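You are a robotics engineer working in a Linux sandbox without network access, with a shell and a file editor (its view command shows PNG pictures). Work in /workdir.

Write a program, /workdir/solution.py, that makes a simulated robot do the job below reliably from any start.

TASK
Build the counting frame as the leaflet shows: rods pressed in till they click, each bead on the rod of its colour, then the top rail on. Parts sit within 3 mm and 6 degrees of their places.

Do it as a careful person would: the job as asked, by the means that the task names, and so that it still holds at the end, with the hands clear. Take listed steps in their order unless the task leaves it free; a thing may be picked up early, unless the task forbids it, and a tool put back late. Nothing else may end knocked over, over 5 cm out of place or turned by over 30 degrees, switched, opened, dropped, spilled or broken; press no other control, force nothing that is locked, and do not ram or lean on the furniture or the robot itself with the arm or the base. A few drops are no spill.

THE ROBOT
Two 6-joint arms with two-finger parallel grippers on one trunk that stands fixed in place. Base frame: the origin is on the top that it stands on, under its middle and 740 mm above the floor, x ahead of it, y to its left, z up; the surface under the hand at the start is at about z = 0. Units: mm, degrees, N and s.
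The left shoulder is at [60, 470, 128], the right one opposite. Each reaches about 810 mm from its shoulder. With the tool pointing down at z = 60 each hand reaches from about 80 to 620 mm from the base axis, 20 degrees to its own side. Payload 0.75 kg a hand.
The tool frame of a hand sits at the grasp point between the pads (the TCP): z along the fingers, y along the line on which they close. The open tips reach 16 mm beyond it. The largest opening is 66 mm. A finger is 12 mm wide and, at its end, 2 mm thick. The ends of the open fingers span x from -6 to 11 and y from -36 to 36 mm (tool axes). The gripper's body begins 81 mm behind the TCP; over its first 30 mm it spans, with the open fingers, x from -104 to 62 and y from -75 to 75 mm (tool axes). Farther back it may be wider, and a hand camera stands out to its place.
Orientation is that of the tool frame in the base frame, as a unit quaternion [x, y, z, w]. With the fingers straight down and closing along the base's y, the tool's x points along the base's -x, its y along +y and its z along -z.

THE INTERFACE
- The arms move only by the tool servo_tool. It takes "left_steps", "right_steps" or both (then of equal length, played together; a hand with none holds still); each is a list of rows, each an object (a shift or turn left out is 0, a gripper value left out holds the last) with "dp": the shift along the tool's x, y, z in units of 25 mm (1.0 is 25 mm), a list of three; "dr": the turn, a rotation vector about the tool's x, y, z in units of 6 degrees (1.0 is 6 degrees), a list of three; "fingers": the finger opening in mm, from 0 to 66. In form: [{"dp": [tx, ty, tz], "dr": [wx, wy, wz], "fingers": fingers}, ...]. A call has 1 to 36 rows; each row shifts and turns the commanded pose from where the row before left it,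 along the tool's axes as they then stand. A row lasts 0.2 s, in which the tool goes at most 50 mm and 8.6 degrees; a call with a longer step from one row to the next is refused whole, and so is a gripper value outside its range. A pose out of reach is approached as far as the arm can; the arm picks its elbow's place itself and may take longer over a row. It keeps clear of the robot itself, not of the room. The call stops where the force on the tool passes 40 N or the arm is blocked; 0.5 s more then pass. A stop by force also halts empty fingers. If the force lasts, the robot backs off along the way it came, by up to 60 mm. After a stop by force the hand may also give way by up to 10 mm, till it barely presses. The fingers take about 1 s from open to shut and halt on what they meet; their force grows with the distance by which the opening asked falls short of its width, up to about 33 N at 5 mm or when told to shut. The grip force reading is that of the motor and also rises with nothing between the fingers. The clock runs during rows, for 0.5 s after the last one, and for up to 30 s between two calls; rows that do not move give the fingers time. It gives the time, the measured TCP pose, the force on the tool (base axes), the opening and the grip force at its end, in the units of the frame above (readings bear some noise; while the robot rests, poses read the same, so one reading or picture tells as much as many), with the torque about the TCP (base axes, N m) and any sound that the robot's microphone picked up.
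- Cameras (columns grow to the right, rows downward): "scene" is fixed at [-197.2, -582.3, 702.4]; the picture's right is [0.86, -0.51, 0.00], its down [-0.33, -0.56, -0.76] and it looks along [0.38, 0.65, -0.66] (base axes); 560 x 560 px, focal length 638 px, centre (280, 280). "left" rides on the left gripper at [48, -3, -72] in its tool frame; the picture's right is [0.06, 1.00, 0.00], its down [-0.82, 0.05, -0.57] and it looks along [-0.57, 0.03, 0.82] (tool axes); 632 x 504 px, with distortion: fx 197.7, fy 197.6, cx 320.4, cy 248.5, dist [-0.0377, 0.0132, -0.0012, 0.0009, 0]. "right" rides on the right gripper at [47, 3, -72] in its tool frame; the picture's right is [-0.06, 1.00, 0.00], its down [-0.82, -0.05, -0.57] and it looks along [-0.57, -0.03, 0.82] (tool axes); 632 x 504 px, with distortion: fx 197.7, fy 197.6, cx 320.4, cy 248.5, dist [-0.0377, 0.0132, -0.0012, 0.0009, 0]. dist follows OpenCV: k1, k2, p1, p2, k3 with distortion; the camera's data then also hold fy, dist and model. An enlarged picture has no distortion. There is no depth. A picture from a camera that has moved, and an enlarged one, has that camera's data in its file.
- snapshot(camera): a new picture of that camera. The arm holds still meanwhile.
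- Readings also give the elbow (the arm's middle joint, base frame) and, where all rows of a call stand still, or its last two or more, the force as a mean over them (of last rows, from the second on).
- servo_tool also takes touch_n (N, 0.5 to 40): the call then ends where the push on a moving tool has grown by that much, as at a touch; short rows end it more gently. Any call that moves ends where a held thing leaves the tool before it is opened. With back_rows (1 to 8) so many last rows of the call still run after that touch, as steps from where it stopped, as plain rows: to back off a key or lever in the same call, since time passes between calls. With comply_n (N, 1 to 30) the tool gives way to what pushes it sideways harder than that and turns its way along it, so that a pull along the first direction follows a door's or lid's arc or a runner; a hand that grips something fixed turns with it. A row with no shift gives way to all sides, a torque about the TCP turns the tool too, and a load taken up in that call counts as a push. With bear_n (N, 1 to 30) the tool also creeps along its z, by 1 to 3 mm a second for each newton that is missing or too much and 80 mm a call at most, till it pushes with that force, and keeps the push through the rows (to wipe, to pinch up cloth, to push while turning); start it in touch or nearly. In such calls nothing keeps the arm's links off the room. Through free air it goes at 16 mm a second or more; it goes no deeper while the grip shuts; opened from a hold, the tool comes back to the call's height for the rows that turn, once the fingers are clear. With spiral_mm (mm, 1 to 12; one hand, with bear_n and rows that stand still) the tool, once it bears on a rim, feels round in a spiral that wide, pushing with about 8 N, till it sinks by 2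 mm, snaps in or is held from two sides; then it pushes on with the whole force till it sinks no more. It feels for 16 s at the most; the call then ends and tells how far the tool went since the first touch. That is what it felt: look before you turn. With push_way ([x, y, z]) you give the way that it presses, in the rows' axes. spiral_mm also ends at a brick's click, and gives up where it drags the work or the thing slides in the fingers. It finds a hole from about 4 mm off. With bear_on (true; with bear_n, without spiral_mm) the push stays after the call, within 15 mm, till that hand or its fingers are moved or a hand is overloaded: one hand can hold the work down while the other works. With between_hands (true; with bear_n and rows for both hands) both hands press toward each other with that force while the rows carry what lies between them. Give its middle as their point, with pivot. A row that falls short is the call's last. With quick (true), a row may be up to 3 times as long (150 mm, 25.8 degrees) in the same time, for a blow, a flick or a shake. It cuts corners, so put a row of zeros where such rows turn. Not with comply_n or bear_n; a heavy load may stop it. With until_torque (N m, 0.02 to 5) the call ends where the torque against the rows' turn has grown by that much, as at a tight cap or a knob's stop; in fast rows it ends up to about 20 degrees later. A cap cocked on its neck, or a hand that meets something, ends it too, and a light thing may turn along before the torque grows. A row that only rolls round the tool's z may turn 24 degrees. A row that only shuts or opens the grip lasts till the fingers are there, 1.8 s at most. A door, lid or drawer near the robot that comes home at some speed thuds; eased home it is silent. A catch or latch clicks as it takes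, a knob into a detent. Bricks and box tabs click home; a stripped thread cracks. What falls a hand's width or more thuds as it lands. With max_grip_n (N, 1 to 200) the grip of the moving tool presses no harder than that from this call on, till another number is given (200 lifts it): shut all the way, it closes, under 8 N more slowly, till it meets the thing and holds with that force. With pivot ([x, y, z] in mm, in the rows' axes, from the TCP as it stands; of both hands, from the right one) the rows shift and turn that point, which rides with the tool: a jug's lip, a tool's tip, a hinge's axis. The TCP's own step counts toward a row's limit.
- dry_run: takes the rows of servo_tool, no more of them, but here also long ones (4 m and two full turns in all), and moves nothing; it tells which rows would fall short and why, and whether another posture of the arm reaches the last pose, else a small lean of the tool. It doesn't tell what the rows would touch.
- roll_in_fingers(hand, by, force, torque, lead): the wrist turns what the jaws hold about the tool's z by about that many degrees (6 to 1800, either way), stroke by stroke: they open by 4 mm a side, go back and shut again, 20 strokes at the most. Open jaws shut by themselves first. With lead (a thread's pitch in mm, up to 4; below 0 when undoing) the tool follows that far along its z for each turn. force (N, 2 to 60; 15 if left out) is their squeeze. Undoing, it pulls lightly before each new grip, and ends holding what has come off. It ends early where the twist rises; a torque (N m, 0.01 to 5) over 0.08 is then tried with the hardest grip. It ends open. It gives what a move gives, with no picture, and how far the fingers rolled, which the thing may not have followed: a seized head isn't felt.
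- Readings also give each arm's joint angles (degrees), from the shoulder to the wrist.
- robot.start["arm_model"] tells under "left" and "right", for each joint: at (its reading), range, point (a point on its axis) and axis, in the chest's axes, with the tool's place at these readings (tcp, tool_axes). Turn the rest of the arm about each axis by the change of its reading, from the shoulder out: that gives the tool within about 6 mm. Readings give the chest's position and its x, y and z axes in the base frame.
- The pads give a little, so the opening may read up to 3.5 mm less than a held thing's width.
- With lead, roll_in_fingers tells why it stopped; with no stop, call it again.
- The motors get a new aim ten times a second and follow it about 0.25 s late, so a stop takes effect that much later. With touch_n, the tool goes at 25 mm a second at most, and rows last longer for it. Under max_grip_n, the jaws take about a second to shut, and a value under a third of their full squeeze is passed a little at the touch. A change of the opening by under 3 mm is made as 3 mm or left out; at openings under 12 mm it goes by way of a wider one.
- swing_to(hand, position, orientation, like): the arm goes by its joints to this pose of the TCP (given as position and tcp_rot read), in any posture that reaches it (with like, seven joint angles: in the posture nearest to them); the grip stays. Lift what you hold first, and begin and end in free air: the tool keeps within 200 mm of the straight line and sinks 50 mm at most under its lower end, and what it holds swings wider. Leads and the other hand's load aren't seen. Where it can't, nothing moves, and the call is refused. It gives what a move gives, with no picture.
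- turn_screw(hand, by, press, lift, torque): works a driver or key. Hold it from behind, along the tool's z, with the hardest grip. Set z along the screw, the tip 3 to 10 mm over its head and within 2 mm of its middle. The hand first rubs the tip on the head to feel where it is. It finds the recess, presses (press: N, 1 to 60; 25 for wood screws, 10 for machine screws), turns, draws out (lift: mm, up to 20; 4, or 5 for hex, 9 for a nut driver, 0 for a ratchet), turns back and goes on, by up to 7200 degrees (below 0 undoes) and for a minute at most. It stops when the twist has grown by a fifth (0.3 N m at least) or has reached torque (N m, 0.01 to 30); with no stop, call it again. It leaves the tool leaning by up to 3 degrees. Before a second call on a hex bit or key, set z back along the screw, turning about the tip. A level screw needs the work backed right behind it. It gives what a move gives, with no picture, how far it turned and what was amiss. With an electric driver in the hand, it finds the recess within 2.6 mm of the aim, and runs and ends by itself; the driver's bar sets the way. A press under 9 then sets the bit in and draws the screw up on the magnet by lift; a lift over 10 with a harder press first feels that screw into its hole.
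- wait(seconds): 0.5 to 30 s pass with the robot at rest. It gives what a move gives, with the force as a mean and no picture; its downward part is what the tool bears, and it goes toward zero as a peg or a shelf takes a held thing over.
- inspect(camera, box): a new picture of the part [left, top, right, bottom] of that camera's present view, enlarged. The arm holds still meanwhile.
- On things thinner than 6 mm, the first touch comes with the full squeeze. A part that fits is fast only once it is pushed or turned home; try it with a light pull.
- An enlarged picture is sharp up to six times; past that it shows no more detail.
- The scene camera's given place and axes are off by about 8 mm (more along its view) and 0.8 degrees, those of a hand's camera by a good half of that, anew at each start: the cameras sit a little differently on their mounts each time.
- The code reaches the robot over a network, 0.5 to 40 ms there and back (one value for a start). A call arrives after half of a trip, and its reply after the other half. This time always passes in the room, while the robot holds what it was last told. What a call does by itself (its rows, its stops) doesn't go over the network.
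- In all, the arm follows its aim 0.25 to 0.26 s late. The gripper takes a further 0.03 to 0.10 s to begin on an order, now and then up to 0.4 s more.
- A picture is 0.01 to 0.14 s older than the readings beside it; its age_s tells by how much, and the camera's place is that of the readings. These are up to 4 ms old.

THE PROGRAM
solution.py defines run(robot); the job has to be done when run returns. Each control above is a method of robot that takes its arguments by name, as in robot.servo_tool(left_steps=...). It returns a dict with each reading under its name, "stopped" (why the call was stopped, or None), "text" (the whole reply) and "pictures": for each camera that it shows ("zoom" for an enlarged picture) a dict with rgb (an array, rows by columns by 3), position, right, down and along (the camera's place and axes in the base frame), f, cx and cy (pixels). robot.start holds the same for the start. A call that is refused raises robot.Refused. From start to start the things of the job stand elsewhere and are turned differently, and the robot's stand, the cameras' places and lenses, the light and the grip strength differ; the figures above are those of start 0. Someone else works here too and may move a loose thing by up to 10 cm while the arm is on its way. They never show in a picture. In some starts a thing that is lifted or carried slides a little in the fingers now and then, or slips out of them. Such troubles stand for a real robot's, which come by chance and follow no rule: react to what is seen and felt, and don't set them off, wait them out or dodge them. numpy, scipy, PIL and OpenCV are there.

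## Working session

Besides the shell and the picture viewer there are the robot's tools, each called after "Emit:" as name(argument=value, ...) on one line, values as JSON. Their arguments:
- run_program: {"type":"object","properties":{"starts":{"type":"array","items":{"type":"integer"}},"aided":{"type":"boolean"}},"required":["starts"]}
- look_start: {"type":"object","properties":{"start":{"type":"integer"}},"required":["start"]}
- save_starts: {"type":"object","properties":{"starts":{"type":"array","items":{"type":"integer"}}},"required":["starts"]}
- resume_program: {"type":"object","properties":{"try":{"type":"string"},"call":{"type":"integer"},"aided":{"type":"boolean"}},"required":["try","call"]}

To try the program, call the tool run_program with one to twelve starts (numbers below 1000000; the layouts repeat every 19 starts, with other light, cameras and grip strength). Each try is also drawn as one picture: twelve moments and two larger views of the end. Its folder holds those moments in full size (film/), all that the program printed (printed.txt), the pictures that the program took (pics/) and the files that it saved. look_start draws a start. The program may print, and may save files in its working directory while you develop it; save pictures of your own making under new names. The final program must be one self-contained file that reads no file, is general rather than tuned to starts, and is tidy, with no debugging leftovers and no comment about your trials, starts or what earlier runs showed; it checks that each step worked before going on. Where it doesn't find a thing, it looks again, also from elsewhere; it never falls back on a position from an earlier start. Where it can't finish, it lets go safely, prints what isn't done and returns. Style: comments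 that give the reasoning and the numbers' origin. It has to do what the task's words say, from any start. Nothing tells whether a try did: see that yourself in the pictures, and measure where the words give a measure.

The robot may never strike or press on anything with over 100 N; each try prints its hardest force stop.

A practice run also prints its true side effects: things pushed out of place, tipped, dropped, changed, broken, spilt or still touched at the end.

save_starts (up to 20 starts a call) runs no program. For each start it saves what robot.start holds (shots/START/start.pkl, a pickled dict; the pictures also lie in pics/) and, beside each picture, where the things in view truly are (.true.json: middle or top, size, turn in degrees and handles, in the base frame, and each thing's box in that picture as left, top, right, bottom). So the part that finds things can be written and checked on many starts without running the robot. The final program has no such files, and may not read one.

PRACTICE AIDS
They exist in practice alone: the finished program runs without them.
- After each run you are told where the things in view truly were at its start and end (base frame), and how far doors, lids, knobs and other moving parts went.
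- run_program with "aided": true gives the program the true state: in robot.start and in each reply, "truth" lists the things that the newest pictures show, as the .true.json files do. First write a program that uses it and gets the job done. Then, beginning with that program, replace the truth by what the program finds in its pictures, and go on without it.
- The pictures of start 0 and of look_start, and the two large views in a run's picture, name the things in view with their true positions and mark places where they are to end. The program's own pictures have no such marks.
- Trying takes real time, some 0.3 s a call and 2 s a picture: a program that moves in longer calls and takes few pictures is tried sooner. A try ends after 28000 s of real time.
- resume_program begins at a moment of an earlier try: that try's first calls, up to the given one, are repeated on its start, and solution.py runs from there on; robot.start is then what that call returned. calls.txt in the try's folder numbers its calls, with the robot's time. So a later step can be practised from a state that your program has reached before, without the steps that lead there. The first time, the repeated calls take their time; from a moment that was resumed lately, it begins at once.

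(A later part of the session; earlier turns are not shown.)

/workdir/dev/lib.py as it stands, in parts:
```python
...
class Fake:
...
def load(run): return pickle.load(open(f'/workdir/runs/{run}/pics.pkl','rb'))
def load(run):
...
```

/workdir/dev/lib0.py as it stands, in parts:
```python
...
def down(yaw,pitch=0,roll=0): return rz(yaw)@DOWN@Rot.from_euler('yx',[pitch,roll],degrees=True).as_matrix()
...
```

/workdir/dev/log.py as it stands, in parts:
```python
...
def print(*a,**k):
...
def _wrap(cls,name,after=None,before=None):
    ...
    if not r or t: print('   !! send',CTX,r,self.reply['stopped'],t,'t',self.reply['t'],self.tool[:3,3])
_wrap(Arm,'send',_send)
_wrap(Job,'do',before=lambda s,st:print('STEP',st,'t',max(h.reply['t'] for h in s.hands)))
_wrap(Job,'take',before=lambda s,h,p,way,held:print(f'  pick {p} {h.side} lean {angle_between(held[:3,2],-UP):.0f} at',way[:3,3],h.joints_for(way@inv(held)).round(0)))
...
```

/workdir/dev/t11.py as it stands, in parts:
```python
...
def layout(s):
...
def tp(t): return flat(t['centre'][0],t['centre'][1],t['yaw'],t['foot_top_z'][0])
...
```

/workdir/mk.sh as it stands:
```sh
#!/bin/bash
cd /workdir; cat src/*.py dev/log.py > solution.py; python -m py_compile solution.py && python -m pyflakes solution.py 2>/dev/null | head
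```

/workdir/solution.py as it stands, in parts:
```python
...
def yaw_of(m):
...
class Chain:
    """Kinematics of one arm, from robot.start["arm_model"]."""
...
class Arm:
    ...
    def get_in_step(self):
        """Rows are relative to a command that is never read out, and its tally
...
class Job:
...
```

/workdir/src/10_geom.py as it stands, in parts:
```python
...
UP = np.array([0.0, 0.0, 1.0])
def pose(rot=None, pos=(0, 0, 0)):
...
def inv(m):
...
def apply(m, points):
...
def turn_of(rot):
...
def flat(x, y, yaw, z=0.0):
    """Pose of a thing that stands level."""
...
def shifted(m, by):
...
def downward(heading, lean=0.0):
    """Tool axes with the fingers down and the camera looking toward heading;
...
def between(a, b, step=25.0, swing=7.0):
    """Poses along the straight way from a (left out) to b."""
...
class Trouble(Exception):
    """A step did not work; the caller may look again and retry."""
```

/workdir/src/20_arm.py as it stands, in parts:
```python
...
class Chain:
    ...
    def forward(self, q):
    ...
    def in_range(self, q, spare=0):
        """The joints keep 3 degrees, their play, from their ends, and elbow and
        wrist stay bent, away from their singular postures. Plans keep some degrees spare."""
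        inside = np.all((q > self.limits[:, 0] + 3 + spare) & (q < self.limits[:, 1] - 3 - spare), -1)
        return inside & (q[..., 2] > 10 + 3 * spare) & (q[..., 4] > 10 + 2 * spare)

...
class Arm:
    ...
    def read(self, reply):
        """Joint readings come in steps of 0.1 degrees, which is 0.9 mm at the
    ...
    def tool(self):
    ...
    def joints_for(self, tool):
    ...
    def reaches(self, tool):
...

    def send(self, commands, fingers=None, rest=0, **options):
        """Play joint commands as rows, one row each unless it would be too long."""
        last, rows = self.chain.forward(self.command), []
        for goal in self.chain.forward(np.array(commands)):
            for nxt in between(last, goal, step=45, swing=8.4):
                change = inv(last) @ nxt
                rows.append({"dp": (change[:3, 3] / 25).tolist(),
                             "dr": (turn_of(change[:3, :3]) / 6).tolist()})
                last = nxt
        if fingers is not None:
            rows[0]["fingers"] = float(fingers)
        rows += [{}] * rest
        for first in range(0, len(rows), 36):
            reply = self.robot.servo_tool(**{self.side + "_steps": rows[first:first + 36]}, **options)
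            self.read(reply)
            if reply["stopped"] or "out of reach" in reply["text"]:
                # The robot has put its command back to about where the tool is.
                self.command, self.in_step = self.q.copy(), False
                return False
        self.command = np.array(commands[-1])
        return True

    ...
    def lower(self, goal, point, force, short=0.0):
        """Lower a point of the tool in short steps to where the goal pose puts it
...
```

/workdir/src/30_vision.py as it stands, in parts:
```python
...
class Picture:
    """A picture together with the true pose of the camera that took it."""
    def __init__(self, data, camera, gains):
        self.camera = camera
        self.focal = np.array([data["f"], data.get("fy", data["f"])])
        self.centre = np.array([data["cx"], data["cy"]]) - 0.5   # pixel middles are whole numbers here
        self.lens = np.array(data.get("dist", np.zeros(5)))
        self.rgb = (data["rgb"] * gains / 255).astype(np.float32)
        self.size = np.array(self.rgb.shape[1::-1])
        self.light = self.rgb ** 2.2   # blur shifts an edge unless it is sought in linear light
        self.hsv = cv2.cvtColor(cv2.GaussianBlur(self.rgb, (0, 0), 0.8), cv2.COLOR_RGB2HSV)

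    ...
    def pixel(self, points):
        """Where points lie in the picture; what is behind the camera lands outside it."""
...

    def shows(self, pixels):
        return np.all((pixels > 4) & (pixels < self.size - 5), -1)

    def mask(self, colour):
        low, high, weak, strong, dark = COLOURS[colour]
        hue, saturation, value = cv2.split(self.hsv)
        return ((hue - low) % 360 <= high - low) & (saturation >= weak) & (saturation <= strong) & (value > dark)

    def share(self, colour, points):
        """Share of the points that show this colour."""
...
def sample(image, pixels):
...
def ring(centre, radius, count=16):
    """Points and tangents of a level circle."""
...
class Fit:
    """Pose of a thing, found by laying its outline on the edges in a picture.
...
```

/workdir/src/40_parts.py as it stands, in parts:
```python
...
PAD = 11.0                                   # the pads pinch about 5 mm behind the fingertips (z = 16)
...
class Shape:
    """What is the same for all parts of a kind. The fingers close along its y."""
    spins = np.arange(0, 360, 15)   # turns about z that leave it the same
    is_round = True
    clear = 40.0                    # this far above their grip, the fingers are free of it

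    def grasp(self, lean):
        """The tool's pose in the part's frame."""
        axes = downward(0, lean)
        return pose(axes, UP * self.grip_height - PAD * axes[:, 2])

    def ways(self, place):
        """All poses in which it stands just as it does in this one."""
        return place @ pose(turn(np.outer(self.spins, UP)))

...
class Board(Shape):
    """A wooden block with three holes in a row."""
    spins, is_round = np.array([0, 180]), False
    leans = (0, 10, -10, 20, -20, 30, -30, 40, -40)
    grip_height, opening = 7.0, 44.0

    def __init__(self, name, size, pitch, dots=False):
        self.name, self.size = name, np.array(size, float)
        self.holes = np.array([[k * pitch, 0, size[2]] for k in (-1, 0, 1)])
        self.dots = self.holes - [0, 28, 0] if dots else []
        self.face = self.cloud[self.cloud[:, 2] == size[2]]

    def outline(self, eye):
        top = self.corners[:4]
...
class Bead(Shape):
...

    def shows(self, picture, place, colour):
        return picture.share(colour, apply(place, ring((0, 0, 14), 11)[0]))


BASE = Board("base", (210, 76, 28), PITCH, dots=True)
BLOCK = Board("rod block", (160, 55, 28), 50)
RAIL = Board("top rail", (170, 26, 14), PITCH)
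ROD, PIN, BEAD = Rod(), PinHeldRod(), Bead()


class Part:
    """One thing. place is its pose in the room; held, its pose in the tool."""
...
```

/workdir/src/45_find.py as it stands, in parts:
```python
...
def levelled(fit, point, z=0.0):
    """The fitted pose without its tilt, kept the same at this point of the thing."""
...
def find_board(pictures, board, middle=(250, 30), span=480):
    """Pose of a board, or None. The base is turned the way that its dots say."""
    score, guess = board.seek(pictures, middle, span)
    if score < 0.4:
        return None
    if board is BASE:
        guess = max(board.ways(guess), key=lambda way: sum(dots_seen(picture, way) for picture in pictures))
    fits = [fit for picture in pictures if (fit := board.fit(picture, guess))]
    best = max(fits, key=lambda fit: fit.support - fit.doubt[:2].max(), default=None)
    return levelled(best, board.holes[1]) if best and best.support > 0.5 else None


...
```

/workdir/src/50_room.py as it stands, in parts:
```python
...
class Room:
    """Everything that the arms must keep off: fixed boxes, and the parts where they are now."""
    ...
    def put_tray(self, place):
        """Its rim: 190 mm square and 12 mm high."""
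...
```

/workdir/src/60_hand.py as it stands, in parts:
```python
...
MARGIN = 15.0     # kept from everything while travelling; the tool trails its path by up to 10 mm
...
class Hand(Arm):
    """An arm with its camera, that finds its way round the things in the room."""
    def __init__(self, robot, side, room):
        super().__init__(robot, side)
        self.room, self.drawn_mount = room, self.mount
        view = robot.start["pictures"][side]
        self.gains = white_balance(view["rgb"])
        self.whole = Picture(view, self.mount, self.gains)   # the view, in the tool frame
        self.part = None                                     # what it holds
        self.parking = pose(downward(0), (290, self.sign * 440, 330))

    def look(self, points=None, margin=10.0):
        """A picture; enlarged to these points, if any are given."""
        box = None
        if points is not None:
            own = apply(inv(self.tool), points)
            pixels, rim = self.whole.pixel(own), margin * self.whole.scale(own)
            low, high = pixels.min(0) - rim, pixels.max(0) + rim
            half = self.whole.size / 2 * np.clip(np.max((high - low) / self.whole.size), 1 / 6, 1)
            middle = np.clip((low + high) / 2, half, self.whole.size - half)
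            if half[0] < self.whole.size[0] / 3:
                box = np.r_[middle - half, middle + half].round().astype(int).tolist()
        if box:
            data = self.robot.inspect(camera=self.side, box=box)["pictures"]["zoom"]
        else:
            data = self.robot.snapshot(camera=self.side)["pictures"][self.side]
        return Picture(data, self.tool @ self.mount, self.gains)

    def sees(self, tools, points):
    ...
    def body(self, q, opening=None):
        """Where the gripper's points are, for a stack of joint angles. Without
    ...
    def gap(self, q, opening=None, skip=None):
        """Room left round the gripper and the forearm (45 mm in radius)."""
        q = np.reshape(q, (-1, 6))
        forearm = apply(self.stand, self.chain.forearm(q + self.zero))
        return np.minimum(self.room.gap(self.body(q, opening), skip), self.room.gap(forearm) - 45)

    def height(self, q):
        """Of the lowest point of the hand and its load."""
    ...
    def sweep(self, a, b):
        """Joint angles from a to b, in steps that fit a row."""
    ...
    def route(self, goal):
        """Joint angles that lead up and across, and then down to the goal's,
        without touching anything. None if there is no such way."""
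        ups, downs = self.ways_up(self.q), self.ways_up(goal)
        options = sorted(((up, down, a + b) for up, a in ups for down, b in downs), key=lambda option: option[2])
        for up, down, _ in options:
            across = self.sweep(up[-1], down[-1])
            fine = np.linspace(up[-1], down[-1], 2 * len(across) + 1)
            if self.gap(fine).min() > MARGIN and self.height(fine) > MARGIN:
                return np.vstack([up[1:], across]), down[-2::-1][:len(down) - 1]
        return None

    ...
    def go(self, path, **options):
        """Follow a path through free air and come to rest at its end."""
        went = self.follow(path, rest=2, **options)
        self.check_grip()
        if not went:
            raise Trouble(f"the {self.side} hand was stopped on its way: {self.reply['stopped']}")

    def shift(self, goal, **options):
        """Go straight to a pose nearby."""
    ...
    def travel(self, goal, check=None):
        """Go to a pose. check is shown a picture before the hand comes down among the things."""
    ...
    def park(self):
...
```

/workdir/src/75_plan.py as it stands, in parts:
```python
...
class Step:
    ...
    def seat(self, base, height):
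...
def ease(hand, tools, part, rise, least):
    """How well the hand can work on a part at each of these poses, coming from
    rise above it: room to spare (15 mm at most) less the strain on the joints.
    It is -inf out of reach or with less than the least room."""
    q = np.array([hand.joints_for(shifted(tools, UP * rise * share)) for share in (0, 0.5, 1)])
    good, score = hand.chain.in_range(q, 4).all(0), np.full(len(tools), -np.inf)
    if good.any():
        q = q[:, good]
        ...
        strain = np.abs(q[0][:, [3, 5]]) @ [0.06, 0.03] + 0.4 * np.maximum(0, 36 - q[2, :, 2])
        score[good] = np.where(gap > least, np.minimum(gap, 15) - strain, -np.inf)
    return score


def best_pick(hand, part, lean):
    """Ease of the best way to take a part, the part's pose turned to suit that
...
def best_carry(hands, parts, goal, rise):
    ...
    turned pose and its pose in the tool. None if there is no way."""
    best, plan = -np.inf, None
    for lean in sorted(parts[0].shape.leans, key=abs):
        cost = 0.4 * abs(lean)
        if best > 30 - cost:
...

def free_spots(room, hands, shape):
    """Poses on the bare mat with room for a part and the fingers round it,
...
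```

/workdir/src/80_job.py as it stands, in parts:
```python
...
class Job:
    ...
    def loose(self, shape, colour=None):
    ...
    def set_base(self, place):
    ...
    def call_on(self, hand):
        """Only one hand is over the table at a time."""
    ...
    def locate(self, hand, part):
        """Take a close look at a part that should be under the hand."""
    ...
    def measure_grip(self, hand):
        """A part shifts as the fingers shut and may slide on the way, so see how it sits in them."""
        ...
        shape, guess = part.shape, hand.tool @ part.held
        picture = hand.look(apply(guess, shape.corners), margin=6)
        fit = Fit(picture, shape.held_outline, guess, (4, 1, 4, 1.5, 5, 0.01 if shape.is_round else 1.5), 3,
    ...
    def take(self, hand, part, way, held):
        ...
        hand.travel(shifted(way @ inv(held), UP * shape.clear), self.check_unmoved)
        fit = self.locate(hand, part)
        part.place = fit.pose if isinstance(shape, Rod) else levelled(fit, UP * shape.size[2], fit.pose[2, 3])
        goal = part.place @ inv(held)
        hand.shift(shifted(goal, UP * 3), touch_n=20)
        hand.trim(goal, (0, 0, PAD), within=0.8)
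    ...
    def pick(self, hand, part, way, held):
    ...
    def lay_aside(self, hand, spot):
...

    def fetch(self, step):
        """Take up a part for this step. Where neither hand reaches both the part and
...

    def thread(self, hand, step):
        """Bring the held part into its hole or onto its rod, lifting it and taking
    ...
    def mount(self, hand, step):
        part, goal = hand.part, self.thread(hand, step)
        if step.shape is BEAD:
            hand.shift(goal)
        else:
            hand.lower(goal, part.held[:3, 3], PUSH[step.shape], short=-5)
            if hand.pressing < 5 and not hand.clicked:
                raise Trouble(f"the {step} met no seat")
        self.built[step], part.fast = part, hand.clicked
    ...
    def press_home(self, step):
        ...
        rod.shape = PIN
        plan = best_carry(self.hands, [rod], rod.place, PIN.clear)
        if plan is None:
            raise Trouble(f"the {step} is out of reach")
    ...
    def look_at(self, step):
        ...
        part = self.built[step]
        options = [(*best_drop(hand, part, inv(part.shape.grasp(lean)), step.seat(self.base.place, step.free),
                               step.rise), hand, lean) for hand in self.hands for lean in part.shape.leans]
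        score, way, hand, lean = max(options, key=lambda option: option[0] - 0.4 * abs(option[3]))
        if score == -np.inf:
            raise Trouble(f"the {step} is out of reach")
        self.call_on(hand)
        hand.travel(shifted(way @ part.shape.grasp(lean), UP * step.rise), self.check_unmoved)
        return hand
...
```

```bash
cd /workdir && python - <<'E'
def sub(f,a,b):
    s=open(f).read(); assert s.count(a)==1,(f,a,s.count(a)); open(f,'w').write(s.replace(a,b))
f='src/20_arm.py'
sub(f,'(q[..., 2] > 10 + 3 * spare)','(q[..., 2] > 18 + 1.5 * spare)')
sub(f,'''    def send(self, commands, fingers=None, rest=0, **options):
        """Play joint commands as rows, one row each unless it would be too long."""
        last, rows = self.chain.forward(self.command), []
        for goal in self.chain.forward(np.array(commands)):
            for nxt in between(last, goal, step=45, swing=8.4):
                change = inv(last) @ nxt
                rows.append({"dp": (change[:3, 3] / 25).tolist(),
                             "dr": (turn_of(change[:3, :3]) / 6).tolist()})
                last = nxt
        if fingers''','''    def rows(self, commands, step=45, swing=8.4):
        """Joint commands as rows, one row each unless it would be too long."""
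        last, rows = self.chain.forward(self.command), []
        for goal in self.chain.forward(np.array(commands)):
            for nxt in between(last, goal, step, swing):
                change = inv(last) @ nxt
                rows.append({"dp": (change[:3, 3] / 25).tolist(),
                             "dr": (turn_of(change[:3, :3]) / 6).tolist()})
                last = nxt
        return rows

    def allows(self, path):
        """Whether the robot, which keeps clear of its own body, would go through these joint angles."""
        chosen = np.unique(np.linspace(0, len(path) - 1, 30).round().astype(int))
        rows = self.rows(path[chosen], step=1000, swing=180)
        return "short" not in self.robot.dry_run(**{self.side + "_steps": rows})["text"]

    def send(self, commands, fingers=None, rest=0, **options):
        """Play joint commands. Gives whether they were played to their end."""
        rows = self.rows(commands)
        if fingers''')
f='src/30_vision.py'
sub(f,'''        self.light = self.rgb''','''        self.clear = np.ones(self.rgb.shape[:2], np.uint8)   # 0 where a held part blocks the view
        self.light = self.rgb''')
sub(f,'''    def shows(self, pixels):
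        return np.all((pixels > 4) & (pixels < self.size - 5), -1)
''','''    def blot_out(self, points):
        cv2.fillConvexPoly(self.clear, cv2.convexHull(self.pixel(points).astype(np.int32)), 0)

    def shows(self, pixels):
        return np.all((pixels > 4) & (pixels < self.size - 5), -1) & (sample(self.clear, pixels[None])[0] > 0)
''')
sub(f,'''        return ((hue - low) % 360 <= high - low) & (saturation >= weak) & (saturation <= strong) & (value > dark)
''','''        return (((hue - low) % 360 <= high - low) & (saturation >= weak) & (saturation <= strong)
                & (value > dark) & (self.clear > 0))
''')
f='src/40_parts.py'
sub(f,'''    def grasp(self, lean):
        """The tool's pose in the part's frame."""
        axes = downward(0, lean)
        return pose(axes, UP * self.grip_height - PAD * axes[:, 2])
''','''    offsets = (0,)                  # how far from its middle it can be carried, if not fitted

    def grasp(self, lean, offset=0):
        """The tool's pose in the part's frame."""
        axes = downward(0, lean)
        return pose(axes, (offset, 0, self.grip_height) - PAD * axes[:, 2])
''')
sub(f,'''    clear = 40.0                    # this far above their grip, the fingers are free of it

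    offsets''','''    clear = 40.0                    # this far above their grip, the fingers are free of it
    offsets''')
sub(f,'''    grip_height, opening = 7.0, 44.0
''','''    grip_height, opening, offsets = 7.0, 44.0, (0, 35, -35, 65, -65)
''')
sub(f,'''    def shows(self, picture, place, colour):
        return picture.share(colour, apply(place, ring((0, 0, 14), 11)[0]))
''','''    def shows(self, picture, place, colour):
        return picture.share(colour, apply(place, ring((0, 0, 14), 11)[0]))

    def tops_stack(self, picture, seat):
        """The beads on a rod look much alike, so the outline has to fit better here than one bead lower."""
        here, below = (Fit(picture, self.outline, shifted(seat, -UP * drop), (0.8, 0.8, 0.8, 1, 1, 0.01), 1.5).support
                       for drop in (0, self.size[2]))
        return here > max(0.45, below + 0.05)
''')
f='src/45_find.py'
sub(f,'''    fits = [fit for picture in pictures if (fit := board.fit(picture, guess))]
    best = max(fits, key=lambda fit: fit.support - fit.doubt[:2].max(), default=None)
    return levelled(best, board.holes[1]) if best and best.support > 0.5 else None
''','''    for along in (0, -10, 10, -20, 20, -30, 30):   # with something at one of its ends, the guess is off lengthwise
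        fits = [fit for picture in pictures if (fit := board.fit(picture, guess @ flat(along, 0, 0)))]
        best = max(fits, key=lambda fit: fit.support - fit.doubt[:2].max(), default=None)
        if best and best.support > 0.5:
            return levelled(best, board.holes[1])
    return None
''')
f='src/60_hand.py'
sub(f,'''        self.parking =''','''        self.shunned = []                                    # postures that were refused, or didn't work
        self.parking =''')
sub(f,'''    def look(self, points=None, margin=10.0):
        """A picture; enlarged to these points, if any are given."""
''','''    def look(self, points=None, margin=10.0, past_load=True):
        """A picture; enlarged to these points, if any are given."""
''')
sub(f,'''        return Picture(data, self.tool @ self.mount, self.gains)
''','''        picture = Picture(data, self.tool @ self.mount, self.gains)
        if self.part and past_load:
            shape = self.part.shape
            middle = UP * shape.size[2] / 2
            picture.blot_out(apply(self.tool @ self.part.held, (shape.cloud - middle) * (1 + 5 / shape.size) + middle))
        return picture
''')
sub(f,'''        """Room left round the gripper and the forearm (45 mm in radius)."""
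        q = np.reshape(q, (-1, 6))
        forearm = apply(self.stand, self.chain.forearm(q + self.zero))
        return np.minimum(self.room.gap(self.body(q, opening), skip), self.room.gap(forearm) - 45)
''','''        """Room left round the gripper and the forearm (45 mm in radius). The
        robot also keeps the gripper's middle about 180 mm from the arm's own foot."""
        q = np.reshape(q, (-1, 6))
        forearm = apply(self.stand, self.chain.forearm(q + self.zero))
        from_foot = (self.chain.forward(q) @ [0, 0, -60, 1])[:, :3] - self.chain.shoulder * [1, 1, 0.08]
        return np.min([self.room.gap(self.body(q, opening), skip), self.room.gap(forearm) - 45,
                       np.linalg.norm(from_foot, axis=1) - 180], 0)

    def shun(self, tool):
        self.shunned.append(self.joints_for(tool))

    def shuns(self, q):
        return np.any(np.abs(q[:, None] - np.reshape(self.shunned, (-1, 6))).max(2) < 5, 1)

    def can_work(self, tool, rise):
        """Ask the robot about a pose and the way down to it."""
        path = self.joints_for(between(shifted(tool, UP * rise), tool, 15))
        allowed = self.allows(np.vstack([self.sweep(self.command, path[0]), path]))
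        if not allowed:
            self.shun(tool)
        return allowed
''')
sub(f,'''            if self.gap(fine).min() > MARGIN and self.height(fine) > MARGIN:
                return np.vstack([up[1:], across]), down[-2::-1][:len(down) - 1]
''','''            route = np.vstack([up[1:], across]), down[::-1][1:]
            if self.gap(fine).min() > MARGIN and self.height(fine) > MARGIN and self.allows(np.vstack(route)):
                return route
''')
sub(f,'''was stopped on its way: {self.reply['stopped']}")''','''was stopped on its way")''')

s=open('src/75_plan.py').read()
a=s.index('def best_pick'); b=s.index('def free_spots')
s=s[:a]+'''def best_pick(hand, part, grasp):
    """Ease of the best way to take a part, the part's pose turned to suit that
    way, and the pose it will have in the tool."""
    shape = part.shape
    ways = shape.ways(part.place)
    tools = ways @ grasp
    # Leaning, a fingertip's corner comes lower; it has to stay 2.5 mm off what the part lies on.
    tips = np.array([(x, y * (shape.opening / 2 + 2), 16, 1) for x in (-6, 6) for y in (-1, 1)])
    rise = np.maximum(0, apply(part.place, shape.corners)[:, 2].min() + 2.5 - (tools @ tips.T)[:, 2].min(1))
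    tools = shifted(tools, np.outer(rise, UP))
    score = np.where(rise < 7, ease(hand, tools, part, shape.clear, 2), -np.inf)
    best = score.argmax()
    return score[best], ways[best], inv(tools[best]) @ ways[best]


def best_drop(hand, part, held, goal, rise):
    """Ease of the best way to bring a held part to its goal, and the goal turned to suit that way."""
    ways = part.shape.ways(goal)
    score = ease(hand, ways @ inv(held), part, rise, 2 if goal[2, 3] < 5 else 6)
    return score.max(), ways[score.argmax()]


def best_carry(hands, parts, goal, rise, offsets=(0,)):
    """The easiest way to bring one of these parts to a goal: hand, part, its
    turned pose, its pose in the tool and the turned goal. None if there is no way."""
    best, plan, shape = -np.inf, None, parts[0].shape
    for cost, lean, offset in sorted((0.4 * abs(lean) + 0.1 * abs(offset), lean, offset)
                                     for lean in shape.leans for offset in offsets):
        if best > 30 - cost:
            break
        for hand in hands:
            for part in parts:
                picking, way, held = best_pick(hand, part, shape.grasp(lean, offset))
                if picking + 15 - cost > best:
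                    dropping, end = best_drop(hand, part, held, goal, rise)
                    if picking + dropping - cost > best:
                        best, plan = picking + dropping - cost, (hand, part, way, held, end)
    return plan


'''+s[b:]
open('src/75_plan.py','w').write(s)
f='src/75_plan.py'
sub(f,'''    good, score = hand.chain.in_range(q, 4).all(0), np.full(len(tools), -np.inf)
''','''    good, score = hand.chain.in_range(q, 4).all(0) & ~hand.shuns(q[0]), np.full(len(tools), -np.inf)
''')
f='src/80_job.py'
sub(f,'picture = hand.look(apply(guess, shape.corners), margin=6)','picture = hand.look(apply(guess, shape.corners), margin=6, past_load=False)')
sub(f,'hand.shift(shifted(goal, UP * 3), touch_n=20)','hand.shift(shifted(goal, UP * 3))')
s=open(f).read()
a=s.index('    def fetch('); b=s.index('    def thread(')
s=s[:a]+'''    def choose(self, parts, goal, rise, offsets=(0,)):
        """The easiest way to take one of these parts for a goal that the robot allows, or None."""
        while plan := best_carry(self.hands, parts, goal, rise, offsets):
            hand, part, way, held, end = plan
            self.call_on(hand)
            if hand.can_work(way @ inv(held), part.shape.clear) and hand.can_work(end @ inv(held), rise):
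                return plan[:4]
        return None

    def fetch(self, step):
        """Take up a part for this step. Where no hand can bring it to the base in
        one go, it is first laid on the mat where one can."""
        parts, goal = self.loose(step.shape, step.colour), step.seat(self.base.place, step.free)
        if not parts:
            raise Trouble(f"no {step} is left")
        plan = self.choose(parts, goal, step.rise)
        if plan is None and step.shape is not ROD:
            for spot in free_spots(self.room, self.hands, step.shape)[:12]:
                if (best_carry(self.hands, [Part(step.shape, spot)], goal, step.rise)
                        and (first := self.choose(parts, spot, step.shape.clear, step.shape.offsets))):
                    self.pick(*first)
                    self.lay_aside(first[0], spot)
                    plan = self.choose([first[1]], goal, step.rise)
                    break
        if plan is None:
            raise Trouble(f"the {step} is out of reach")
        self.pick(*plan)
        return plan[0]

    def aim(self, hand, step):
        """The tool's pose for letting the part go, from fresh looks at the base and the part."""
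        part = hand.part
        score, way = best_drop(hand, part, part.held, step.seat(self.base.place, step.free), step.rise)
        if score == -np.inf:
            raise Trouble(f"the {step} can't be put on as it is held")
        own = inv(self.base.place) @ way
        above = view = shifted(way @ inv(part.held), UP * step.rise)
        if step.shape is RAIL:   # from straight above, it hides the base
            views = [shifted(above, way[:3, 1] * aside) for aside in (65, -65, 45, -45)]
            view = max(views, key=lambda view: hand.reaches(view) * min(25, hand.gap(hand.joints_for(view))[0]))
        hand.travel(view, self.check_unmoved)
        self.set_base(levelled(self.locate(hand, self.base), BASE.holes[step.hole]))
        if view is not above:
            hand.shift(above)
        self.measure_grip(hand)
        return self.base.place @ own @ inv(part.held)

'''+s[b:]
open(f,'w').write(s)
sub(f,'''        plan = best_carry(self.hands, [rod], rod.place, PIN.clear)
''','''        plan = self.choose([rod], rod.place, PIN.clear)
''')
sub(f,'''        fit = self.locate(hand, part)
        high = (''','''        if step.shape is BEAD:
            if not BEAD.tops_stack(hand.look(apply(part.place, BEAD.corners)), part.place):
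                raise Trouble(f"the {step} isn't on its rod")
            return
        fit = self.locate(hand, part)
        high = (''')
f='dev/log.py'
sub(f,"_wrap(Arm,'send',_send)","_wrap(Arm,'send',_send)\n_wrap(Arm,'allows',lambda s,r,p: None if r else print('   !! refused',CTX,p[-1].round(0)))")
E
cat dev/t11.py
```

```text
from lib import *
import json,time,os
def layout(s):
    T={}
    for f in glob.glob(f'/workdir/shots/{s}/**/*.true.json',recursive=True):
        J=json.load(open(f)); J=J if isinstance(J,list) else J.get('things',J)
        for t in J:
            l=T.setdefault(t['name'],[])
            if all(np.linalg.norm(np.subtract(t['centre'],u['centre']))>5 for u in l): l.append(t)
    return T
def tp(t): return flat(t['centre'][0],t['centre'][1],t['yaw'],t['foot_top_z'][0])
if __name__=='__main__':
  for s in range(19):
    S=pickle.load(open(f'shots/{s}/start.pkl','rb')); T=layout(s); room=Room(); H=[Hand(Fake(S),x,room) for x in('left','right')]
    if 'counting frame base' not in T: print(s,'no base'); continue
    base=Part(BASE,tp(T['counting frame base'][0])); room.parts.append(base)
    loose=[Part(sh,tp(t)) for n,sh in(('rod',ROD),('bead',BEAD),('top rail',RAIL)) for t in T.get(n,[])]; room.parts+=loose
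    for t in T.get('rod block',[]): room.parts.append(Part(BLOCK,tp(t)))
    for t in T.get('bead tray',[]): room.put_tray(tp(t))
    for t in T.get('leaflet',[]): room.put_leaflet(tp(t)@flat(0,-95,0))
    out=[]; t0=time.time()
    for st in leaflet_steps():
        c=[p for p in loose if p.shape is st.shape]
        if not c: out.append('?'); continue
        if st.shape is BEAD: c=c[:1]
        goal=st.seat(base.place,st.free); pl=best_carry(H,c,goal,st.rise)
        if pl is None:
            part=c[0]; o='NONE'
            for n,spot in enumerate(free_spots(room,H,st.shape)[:12]):
                a=best_carry(H,c,spot,40); b=a and best_carry(H,[Part(st.shape,spot)],goal,st.rise)
                if b: o=f'relay{n}'; break
            out.append(o)
        else:
            h,part,way,held=pl; out.append(f"{h.side[0]}{angle_between(held[:3,2],-UP):.0f}")
        loose.remove(part); part.place=st.seat(base.place,st.ends)
    print(s,base.place[:2,3],' '.join(out),'t %.1f'%(time.time()-t0))
```

```bash
cd /workdir && export PYTHONPATH=dev:$PYTHONPATH; sed -i 's/h,part,way,held=pl;/h,part,way,held,_=pl;/; s/a=best_carry(H,c,spot,40);/a=best_carry(H,c,spot,40,st.shape.offsets);/; s/o=f.relay{n}.;/o=f"relay{n}({a[0].side[0]}{angle_between(a[3][:3,2],-UP):.0f},{inv(a[3])[0,3]:.0f})";/' dev/t11.py; python dev/t11.py; ./mk.sh
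```

```text
0 [137.  50.] l0 l0 l0 r0 r0 r10 r0 r0 r10 r10 r10 r10 l0 t 1.9
1 [257.  55.] l0 l0 l0 r0 r0 r10 r10 r10 r30 l30 relay0(r0,-0) r20 l0 t 2.9
2 [410.  34.] l0 l10 l10 r10 r10 r10 l30 r30 relay0(r0,0) relay0(r0,-0) relay0(r0,-0) relay0(r0,0) l20 t 3.6
3 [227.  34.] l0 l0 l0 r0 r0 r10 r0 r0 r0 r0 r10 r10 l0 t 1.6
4 [190.  25.] l0 l0 l0 r0 r0 r10 r0 r0 r10 r10 r10 r10 l20 t 1.9
5 [244.   7.] l0 l0 l0 r10 r10 r10 r0 r0 r0 r0 r10 r10 l0 t 2.0
6 [251.  26.] l0 l0 l0 r0 r0 r10 r0 r0 r10 r10 r10 r10 l20 t 2.2
7 [161. 103.] l0 l0 l0 r0 r0 r10 r10 r10 r30 l10 l20 r30 l0 t 2.2
8 [274.  33.] l0 l0 l0 r10 r10 r30 r0 r0 r0 r0 r10 r10 l0 t 1.6
9 [271.  66.] l0 l0 l0 r20 r20 r20 r30 r30 r10 r10 r10 r10 l0 t 1.8
10 [211.  94.] l0 l0 l0 l10 l20 r30 r10 r10 r0 r0 r10 r10 relay0(l10,67) t 3.0
11 [215.  94.] l0 l0 l0 r10 r10 r10 l10 r30 r30 l0 l20 l30 l10 t 2.4
12 [224. 177.] l0 l0 l0 l0 l10 r20 l0 l10 l30 l10 l20 relay0(r30,-5) l0 t 3.0
13 [335.  45.] l10 l0 l0 r30 r30 r20 r30 r30 r10 r10 r10 r10 l0 t 1.9
14 [227.  32.] l0 l0 l0 r10 r10 NONE r0 r0 r30 r0 r10 r10 l0 t 2.9
15 [288.  64.] l0 l0 l0 r30 r30 r30 r10 r10 r0 r0 r10 r10 l0 t 1.9
16 [199. 250.] l0 l0 l0 l20 relay0(r0,0) relay0(r0,-0) l30 l30 relay0(r0,-0) l20 l30 relay0(r0,0) l0 t 3.1
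17 [252. -12.] l0 l0 l10 r10 r10 r10 r0 r0 r0 r0 r10 r10 l0 t 1.9
18 [269.  71.] l0 l0 l0 l10 l30 r30 l10 r10 r0 r0 r0 r10 l0 t 2.8
```

```bash
cd /workdir && export PYTHONPATH=dev:$PYTHONPATH; cat > dev/t22.py <<'E'
from t11 import *
for s in range(19):
    S=pickle.load(open(f'shots/{s}/start.pkl','rb')); T=layout(s); room=Room(); H=[Hand(Fake(S),x,room) for x in('left','right')]
    base=Part(BASE,tp(T['counting frame base'][0])); room.parts.append(base)
    loose=[Part(sh,tp(t)) for n,sh in(('bead',BEAD),) for t in T.get(n,[])]; room.parts+=loose
    for t in T.get('bead tray',[]): room.put_tray(tp(t))
    for p in loose:
        d=np.linalg.norm(p.place[:2,3]-[62,-470])
        if d<175: print(s,p.place[:2,3],round(d),[round(best_pick(H[1],p,BEAD.grasp(l))[0],1) for l in(0,10,20,30,40,50,-10,-20)])
E
python dev/t22.py | sed 's/np.float64//g'
```

```text
4 [ 156. -336.] 164 [(-inf), (-1.1), (-0.8), (-1.1), (-2.3), (-inf), (6.4), (5.7)]
8 [ 114. -335.] 145 [(-inf), (-inf), (-inf), (2.0), (2.3), (-4.1), (-inf), (3.0)]
14 [ 103. -345.] 132 [(-inf), (-inf), (-inf), (-inf), (-inf), (-inf), (-inf), (-inf)]
14 [ 159. -353.] 152 [(-inf), (-inf), (1.6), (2.1), (5.7), (-0.3), (-inf), (10.2)]
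17 [ 110. -309.] 168 [(3.4), (1.3), (5.4), (2.3), (2.3), (-2.8), (8.6), (10.0)]
```

```bash
cd /workdir && python - <<'E'
def sub(f,a,b):
    s=open(f).read(); assert s.count(a)==1,(f,a,s.count(a)); open(f,'w').write(s.replace(a,b))
sub('src/60_hand.py','''        """Room left round the gripper and the forearm (45 mm in radius). The
        robot also keeps the gripper's middle about 180 mm from the arm's own foot."""
''','''        """Room left round the gripper and the forearm (45 mm in radius)."""
''')
sub('src/60_hand.py','''        from_foot = (self.chain.forward(q) @ [0, 0, -60, 1])[:, :3] - self.chain.shoulder * [1, 1, 0.08]
        return np.min([self.room.gap(self.body(q, opening), skip), self.room.gap(forearm) - 45,
                       np.linalg.norm(from_foot, axis=1) - 180], 0)
''','''        return np.minimum(self.room.gap(self.body(q, opening), skip), self.room.gap(forearm) - 45)
''')
sub('src/75_plan.py','''        score[good] =''','''        # The robot is likely to refuse the gripper's middle within about 190 mm of the arm's own foot.
        from_foot = (tools[good] @ [0, 0, -60, 1])[:, :3] - hand.chain.shoulder * [1, 1, 0]
        strain += np.maximum(0, 200 - np.linalg.norm(from_foot, axis=1))
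        score[good] =''')
E
cat > dev/e14.py <<'E'

def run(robot):
    job=Job(robot); hand=job.hands[1]; job.hands[0].get_in_step(); job.hands[0].park()
    hand.travel(pose(downward(0),(260,-300,250))); hand.get_in_step()
    job.room.put_tray(flat(*TRAY))
    bead=Part(BEAD,flat(103,-345,0,4))
    for lean in(-40,-30,-20,-10,0,10,20,30,40,50,60):
        o=[]
        for way in BEAD.ways(bead.place):
            tool=way@BEAD.grasp(lean); q=hand.joints_for(tool)
            if not hand.chain.in_range(q): continue
            g=hand.gap(q,46)[0]
            if g<-25: continue
            o.append(f"{yaw_of(way):.0f}:{'OK' if hand.can_work(tool,30) else '-'}(g{g:.0f},q{q[2]:.0f},f{np.linalg.norm(apply(tool,(0,0,-60))-hand.chain.shoulder*[1,1,0]):.0f})")
        print(lean,' '.join(o))
E
PYTHONPATH=dev:$PYTHONPATH python - <<'E' > /tmp/tray
import sys; sys.path.insert(0,'/workdir/dev')
from t11 import *
t=layout(14)['bead tray'][0]; print('TRAY=',(t['centre'][0],t['centre'][1],t['yaw']))
E
cat /tmp/tray; cat src/*.py /tmp/tray dev/e14.py > solution.py; PYTHONPATH=dev:$PYTHONPATH python -c "
from lib import *
S=pickle.load(open('shots/14/start.pkl','rb')); print(Chain(S,'right').limits)"
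```

```text
[[-175.  175.]
 [-104.   70.]
 [   2.  178.]
 [-175.  175.]
 [-105.  126.]
 [-175.  175.]]Traceback (most recent call last):
  File "<stdin>", line 3, in <module>
KeyError: 'bead tray'
```

Emit:
run_program(starts=[14])

```text
start 14: the program crashed; ended at 9 s after 7 calls; force stops 0; side effects: none; picture: runs/020_start14/film.png
truly, at the start (base frame, mm): counting frame base middle [227.0, 32.0, 14.0], turned -82.0 degrees; top rail middle [252.0, 242.0, 7.0], turned 34.0 degrees; bead middle [115.0, -234.0, 12.0], turned -95.0 degrees; bead middle [107.0, -289.0, 12.0], turned -95.0 degrees; bead middle [103.0, -345.0, 12.0], turned -95.0 degrees; bead middle [168.0, -236.0, 12.0], turned -95.0 degrees; bead middle [169.0, -292.0, 12.0], turned -95.0 degrees; bead middle [159.0, -353.0, 12.0], turned -95.0 degrees; bead middle [232.0, -242.0, 12.0], turned -95.0 degrees; bead middle [225.0, -302.0, 12.0], turned -95.0 degrees; bead middle [219.0, -357.0, 12.0], turned -95.0 degrees; rod middle [380.0, 206.0, 69.0], turned -91.0 degrees; rod middle [379.0, 156.0, 69.0], turned -91.0 degrees; rod middle [378.0, 106.0, 69.0], turned -91.0 degrees; rod block middle [379.0, 156.0, 14.0], turned -91.0 degrees; leaflet middle [514.0, -164.0, 133.0], turned -90.0 degrees
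truly, at the end (base frame, mm): counting frame base middle [227.0, 32.0, 14.0], turned -82.0 degrees; top rail middle [252.0, 242.0, 7.0], turned 34.0 degrees; bead middle [115.0, -234.0, 12.0], turned -95.0 degrees; bead middle [107.0, -289.0, 12.0], turned -95.0 degrees; bead middle [103.0, -345.0, 12.0], turned -95.0 degrees; bead middle [168.0, -236.0, 12.0], turned -95.0 degrees; bead middle [169.0, -292.0, 12.0], turned -95.0 degrees; bead middle [159.0, -353.0, 12.0], turned -95.0 degrees; bead middle [232.0, -242.0, 12.0], turned -95.0 degrees; bead middle [225.0, -302.0, 12.0], turned -95.0 degrees; bead middle [219.0, -357.0, 12.0], turned -95.0 degrees; rod middle [380.0, 206.0, 69.0], turned -91.0 degrees; rod middle [379.0, 156.0, 69.0], turned -91.0 degrees; rod middle [378.0, 106.0, 69.0], turned -91.0 degrees; bead tray middle [166.0, -295.0, 6.0], turned -95.0 degrees; leaflet middle [514.0, -164.0, 133.0], turned -90.0 degrees
Traceback (most recent call last):
  File "solution.py", line 1539, in run
    job.room.put_tray(flat(*TRAY))
                            ^^^^
NameError: name 'TRAY' is not defined
```

```bash
cd /workdir && echo "TRAY=(166,-295,-95)" > /tmp/tray; cat src/*.py /tmp/tray dev/e14.py > solution.py
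```

```text
(no output)
```

Emit:
run_program(starts=[14])

```text
start 14: the program ran to its end; ended at 13 s after 154 calls; force stops 0; side effects: none; picture: runs/021_start14/film.png
truly, at the start (base frame, mm): counting frame base middle [227.0, 32.0, 14.0], turned -82.0 degrees; top rail middle [252.0, 242.0, 7.0], turned 34.0 degrees; bead middle [115.0, -234.0, 12.0], turned -95.0 degrees; bead middle [107.0, -289.0, 12.0], turned -95.0 degrees; bead middle [103.0, -345.0, 12.0], turned -95.0 degrees; bead middle [168.0, -236.0, 12.0], turned -95.0 degrees; bead middle [169.0, -292.0, 12.0], turned -95.0 degrees; bead middle [159.0, -353.0, 12.0], turned -95.0 degrees; bead middle [232.0, -242.0, 12.0], turned -95.0 degrees; bead middle [225.0, -302.0, 12.0], turned -95.0 degrees; bead middle [219.0, -357.0, 12.0], turned -95.0 degrees; rod middle [380.0, 206.0, 69.0], turned -91.0 degrees; rod middle [379.0, 156.0, 69.0], turned -91.0 degrees; rod middle [378.0, 106.0, 69.0], turned -91.0 degrees; rod block middle [379.0, 156.0, 14.0], turned -91.0 degrees; leaflet middle [514.0, -164.0, 133.0], turned -90.0 degrees
truly, at the end (base frame, mm): counting frame base middle [227.0, 32.0, 14.0], turned -82.0 degrees; top rail middle [252.0, 242.0, 7.0], turned 34.0 degrees; bead middle [115.0, -234.0, 12.0], turned -95.0 degrees; bead middle [107.0, -289.0, 12.0], turned -95.0 degrees; bead middle [103.0, -345.0, 12.0], turned -95.0 degrees; bead middle [168.0, -236.0, 12.0], turned -95.0 degrees; bead middle [169.0, -292.0, 12.0], turned -95.0 degrees; bead middle [159.0, -353.0, 12.0], turned -95.0 degrees; bead middle [232.0, -242.0, 12.0], turned -95.0 degrees; bead middle [225.0, -302.0, 12.0], turned -95.0 degrees; bead middle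 [219.0, -357.0, 12.0], turned -95.0 degrees; rod middle [380.0, 206.0, 69.0], turned -91.0 degrees; rod middle [379.0, 156.0, 69.0], turned -91.0 degrees; rod middle [378.0, 106.0, 69.0], turned -91.0 degrees; bead tray middle [166.0, -295.0, 6.0], turned -95.0 degrees; leaflet middle [514.0, -164.0, 133.0], turned -90.0 degrees
-(g-10,q159,f149) -15:-(g-8,q155,f157)
-20 0:-(g-12,q155,f162) 15:-(g-7,q153,f167) 30:-(g7,q151,f170) 45:-(g6,q150,f173) 60:OK(g4,q149,f175) 75:OK(g3,q149,f175) 90:OK(g1,q149,f174) 105:-(g1,q150,f172) 120:-(g1,q152,f169) 135:-(g-11,q154,f164) 150:-(g-10,q156,f159) 165:-(g-8,q159,f154) 180:-(g-14,q162,f149) -45:-(g-21,q164,f146) -30:-(g-10,q161,f152) -15:-(g-7,q158,f157)
-10 0:-(g-14,q158,f159) 15:-(g-20,q157,f161) 30:-(g-10,q156,f163) 45:-(g6,q155,f165) 60:-(g4,q154,f166) 75:OK(g3,q154,f166) 90:-(g2,q155,f165) 105:-(g1,q155,f164) 120:-(g-16,q156,f162) 135:-(g-19,q157,f160) 150:-(g-10,q159,f158) 165:-(g-8,q160,f155) 180:-(g-14,q162,f152) -45:-(g-21,q162,f151) -30:-(g-10,q161,f154) -15:-(g-8,q159,f156)
0 0:-(g-14,q160,f156) 45:-(g-9,q160,f156) 60:-(g3,q160,f156) 75:-(g4,q160,f156) 90:-(g-1,q160,f156) 105:-(g-16,q160,f156) 135:-(g-22,q160,f156) 150:-(g-10,q160,f156) 165:-(g-8,q160,f156) 180:-(g-14,q160,f156) -45:-(g-22,q160,f156) -30:-(g-10,q160,f156) -15:-(g-8,q160,f156)
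10 0:-(g-14,q162,f152) 45:-(g-24,q165,f146) 60:-(g-15,q166,f145) 75:-(g-10,q166,f145) 90:-(g-20,q166,f146) 135:-(g-22,q162,f151) 150:-(g-10,q161,f154) 165:-(g-8,q159,f156) 180:-(g-14,q158,f159) -45:-(g-22,q157,f160) -30:-(g-10,q159,f158) -15:-(g-8,q160,f155)
20 0:-(g-14,q162,f149) 75:-(g-22,q172,f133) 135:-(g-22,q164,f146) 150:-(g-10,q161,f152) 165:-(g-7,q158,f157) 180:-(g-14,q155,f162) -135:-(g-13,q150,f173) -90:OK(g-5,q149,f174) -75:-(g-20,q150,f172) -45:-(g-21,q154,f164) -30:-(g-10,q156,f159) -15:-(g-8,q159,f154)
30 0:-(g-14,q162,f145) 135:-(g-22,q164,f141) 150:-(g-10,q159,f149) 165:-(g-8,q155,f157) 180:-(g-14,q152,f165) -165:-(g-17,q149,f171) -150:-(g-9,q146,f176) -135:OK(g6,q144,f180) -75:OK(g-0,q145,f178) -60:-(g-15,q147,f174) -45:-(g-17,q150,f168) -30:-(g-10,q154,f161) -15:-(g-8,q157,f153)
40 0:-(g-14,q160,f141) 135:-(g-21,q163,f136) 150:-(g-10,q157,f147) 165:-(g-8,q153,f157) 180:-(g-10,q148,f167) -165:-(g-2,q144,f175) -150:-(g7,q142,f182) -75:OK(g-0,q140,f184) -60:-(g1,q143,f178) -45:-(g-7,q146,f171) -30:-(g-10,q150,f162) -15:-(g-8,q155,f152)
50 0:-(g-14,q158,f138) 135:-(g-22,q161,f132) 150:-(g-10,q155,f145) 165:-(g-7,q149,f157) 180:-(g2,q145,f168) -165:-(g6,q140,f178) -150:-(g7,q137,f186) -60:-(g-1,q139,f182) -45:-(g-1,q142,f173) -30:-(g-2,q147,f163) -15:-(g-8,q152,f151)
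60 0:-(g-14,q155,f135) 135:-(g-22,q158,f128) 150:-(g-10,q152,f143) 165:-(g-2,q146,f157) 180:-(g-2,q141,f170) -165:-(g0,q136,f180) -60:OK(g-3,q135,f185) -45:-(g-2,q139,f175) -30:-(g-2,q144,f163) -15:-(g-4,q149,f149)
```

```bash
cd /workdir && python - <<'E'
def sub(f,a,b):
    s=open(f).read(); assert s.count(a)==1,(f,a,s.count(a)); open(f,'w').write(s.replace(a,b))
f='src/40_parts.py'
sub(f,'''    offsets = (0,)                  # how far from its middle it can be carried, if not fitted
''','''    offsets = (0,)                  # how far from its middle it can be held for mere carrying
''')
sub(f,'''    def ways(self, place):''','''    def grasps(self, for_fitting):
        """Grasps with what speaks against them, the plainest first. A part that
        is only to be laid elsewhere can be held in more ways."""
        leans, offsets = (self.leans, (0,)) if for_fitting else (range(-50, 51, 10), self.offsets)
        return sorted(((0.4 * abs(lean) + 0.1 * abs(offset), self.grasp(lean, offset))
                       for lean in leans for offset in offsets), key=lambda entry: entry[0])

    def ways(self, place):''')
f='src/75_plan.py'
sub(f,'def best_carry(hands, parts, goal, rise, offsets=(0,)):','def best_carry(hands, parts, goal, rise, for_fitting=True):')
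sub(f,'''    best, plan, shape = -np.inf, None, parts[0].shape
    for cost, lean, offset in sorted((0.4 * abs(lean) + 0.1 * abs(offset), lean, offset)
                                     for lean in shape.leans for offset in offsets):
''','''    best, plan = -np.inf, None
    for cost, grasp in parts[0].shape.grasps(for_fitting):
''')
sub(f,'best_pick(hand, part, shape.grasp(lean, offset))','best_pick(hand, part, grasp)')
f='src/80_job.py'
sub(f,'def choose(self, parts, goal, rise, offsets=(0,)):','def choose(self, parts, goal, rise, for_fitting=True):')
sub(f,'goal, rise, offsets):','goal, rise, for_fitting):')
sub(f,'step.shape.clear, step.shape.offsets)','step.shape.clear, for_fitting=False)')
sub(f,'''        options = [(*best_drop(hand, part, inv(part.shape.grasp(lean)), step.seat(self.base.place, step.free),
                               step.rise), hand, lean) for hand in self.hands for lean in part.shape.leans]
        score, way, hand, lean = max(options, key=lambda option: option[0] - 0.4 * abs(option[3]))
''','''        goal = step.seat(self.base.place, step.free)
        options = [(*best_drop(hand, part, inv(grasp), goal, step.rise), hand, grasp, cost)
                   for hand in self.hands for cost, grasp in part.shape.grasps(True)]
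        score, way, hand, grasp, _ = max(options, key=lambda option: option[0] - option[4])
''')
sub(f,'shifted(way @ part.shape.grasp(lean), UP * step.rise)','shifted(way @ grasp, UP * step.rise)')
E
./mk.sh
```

```text
(no output)
```

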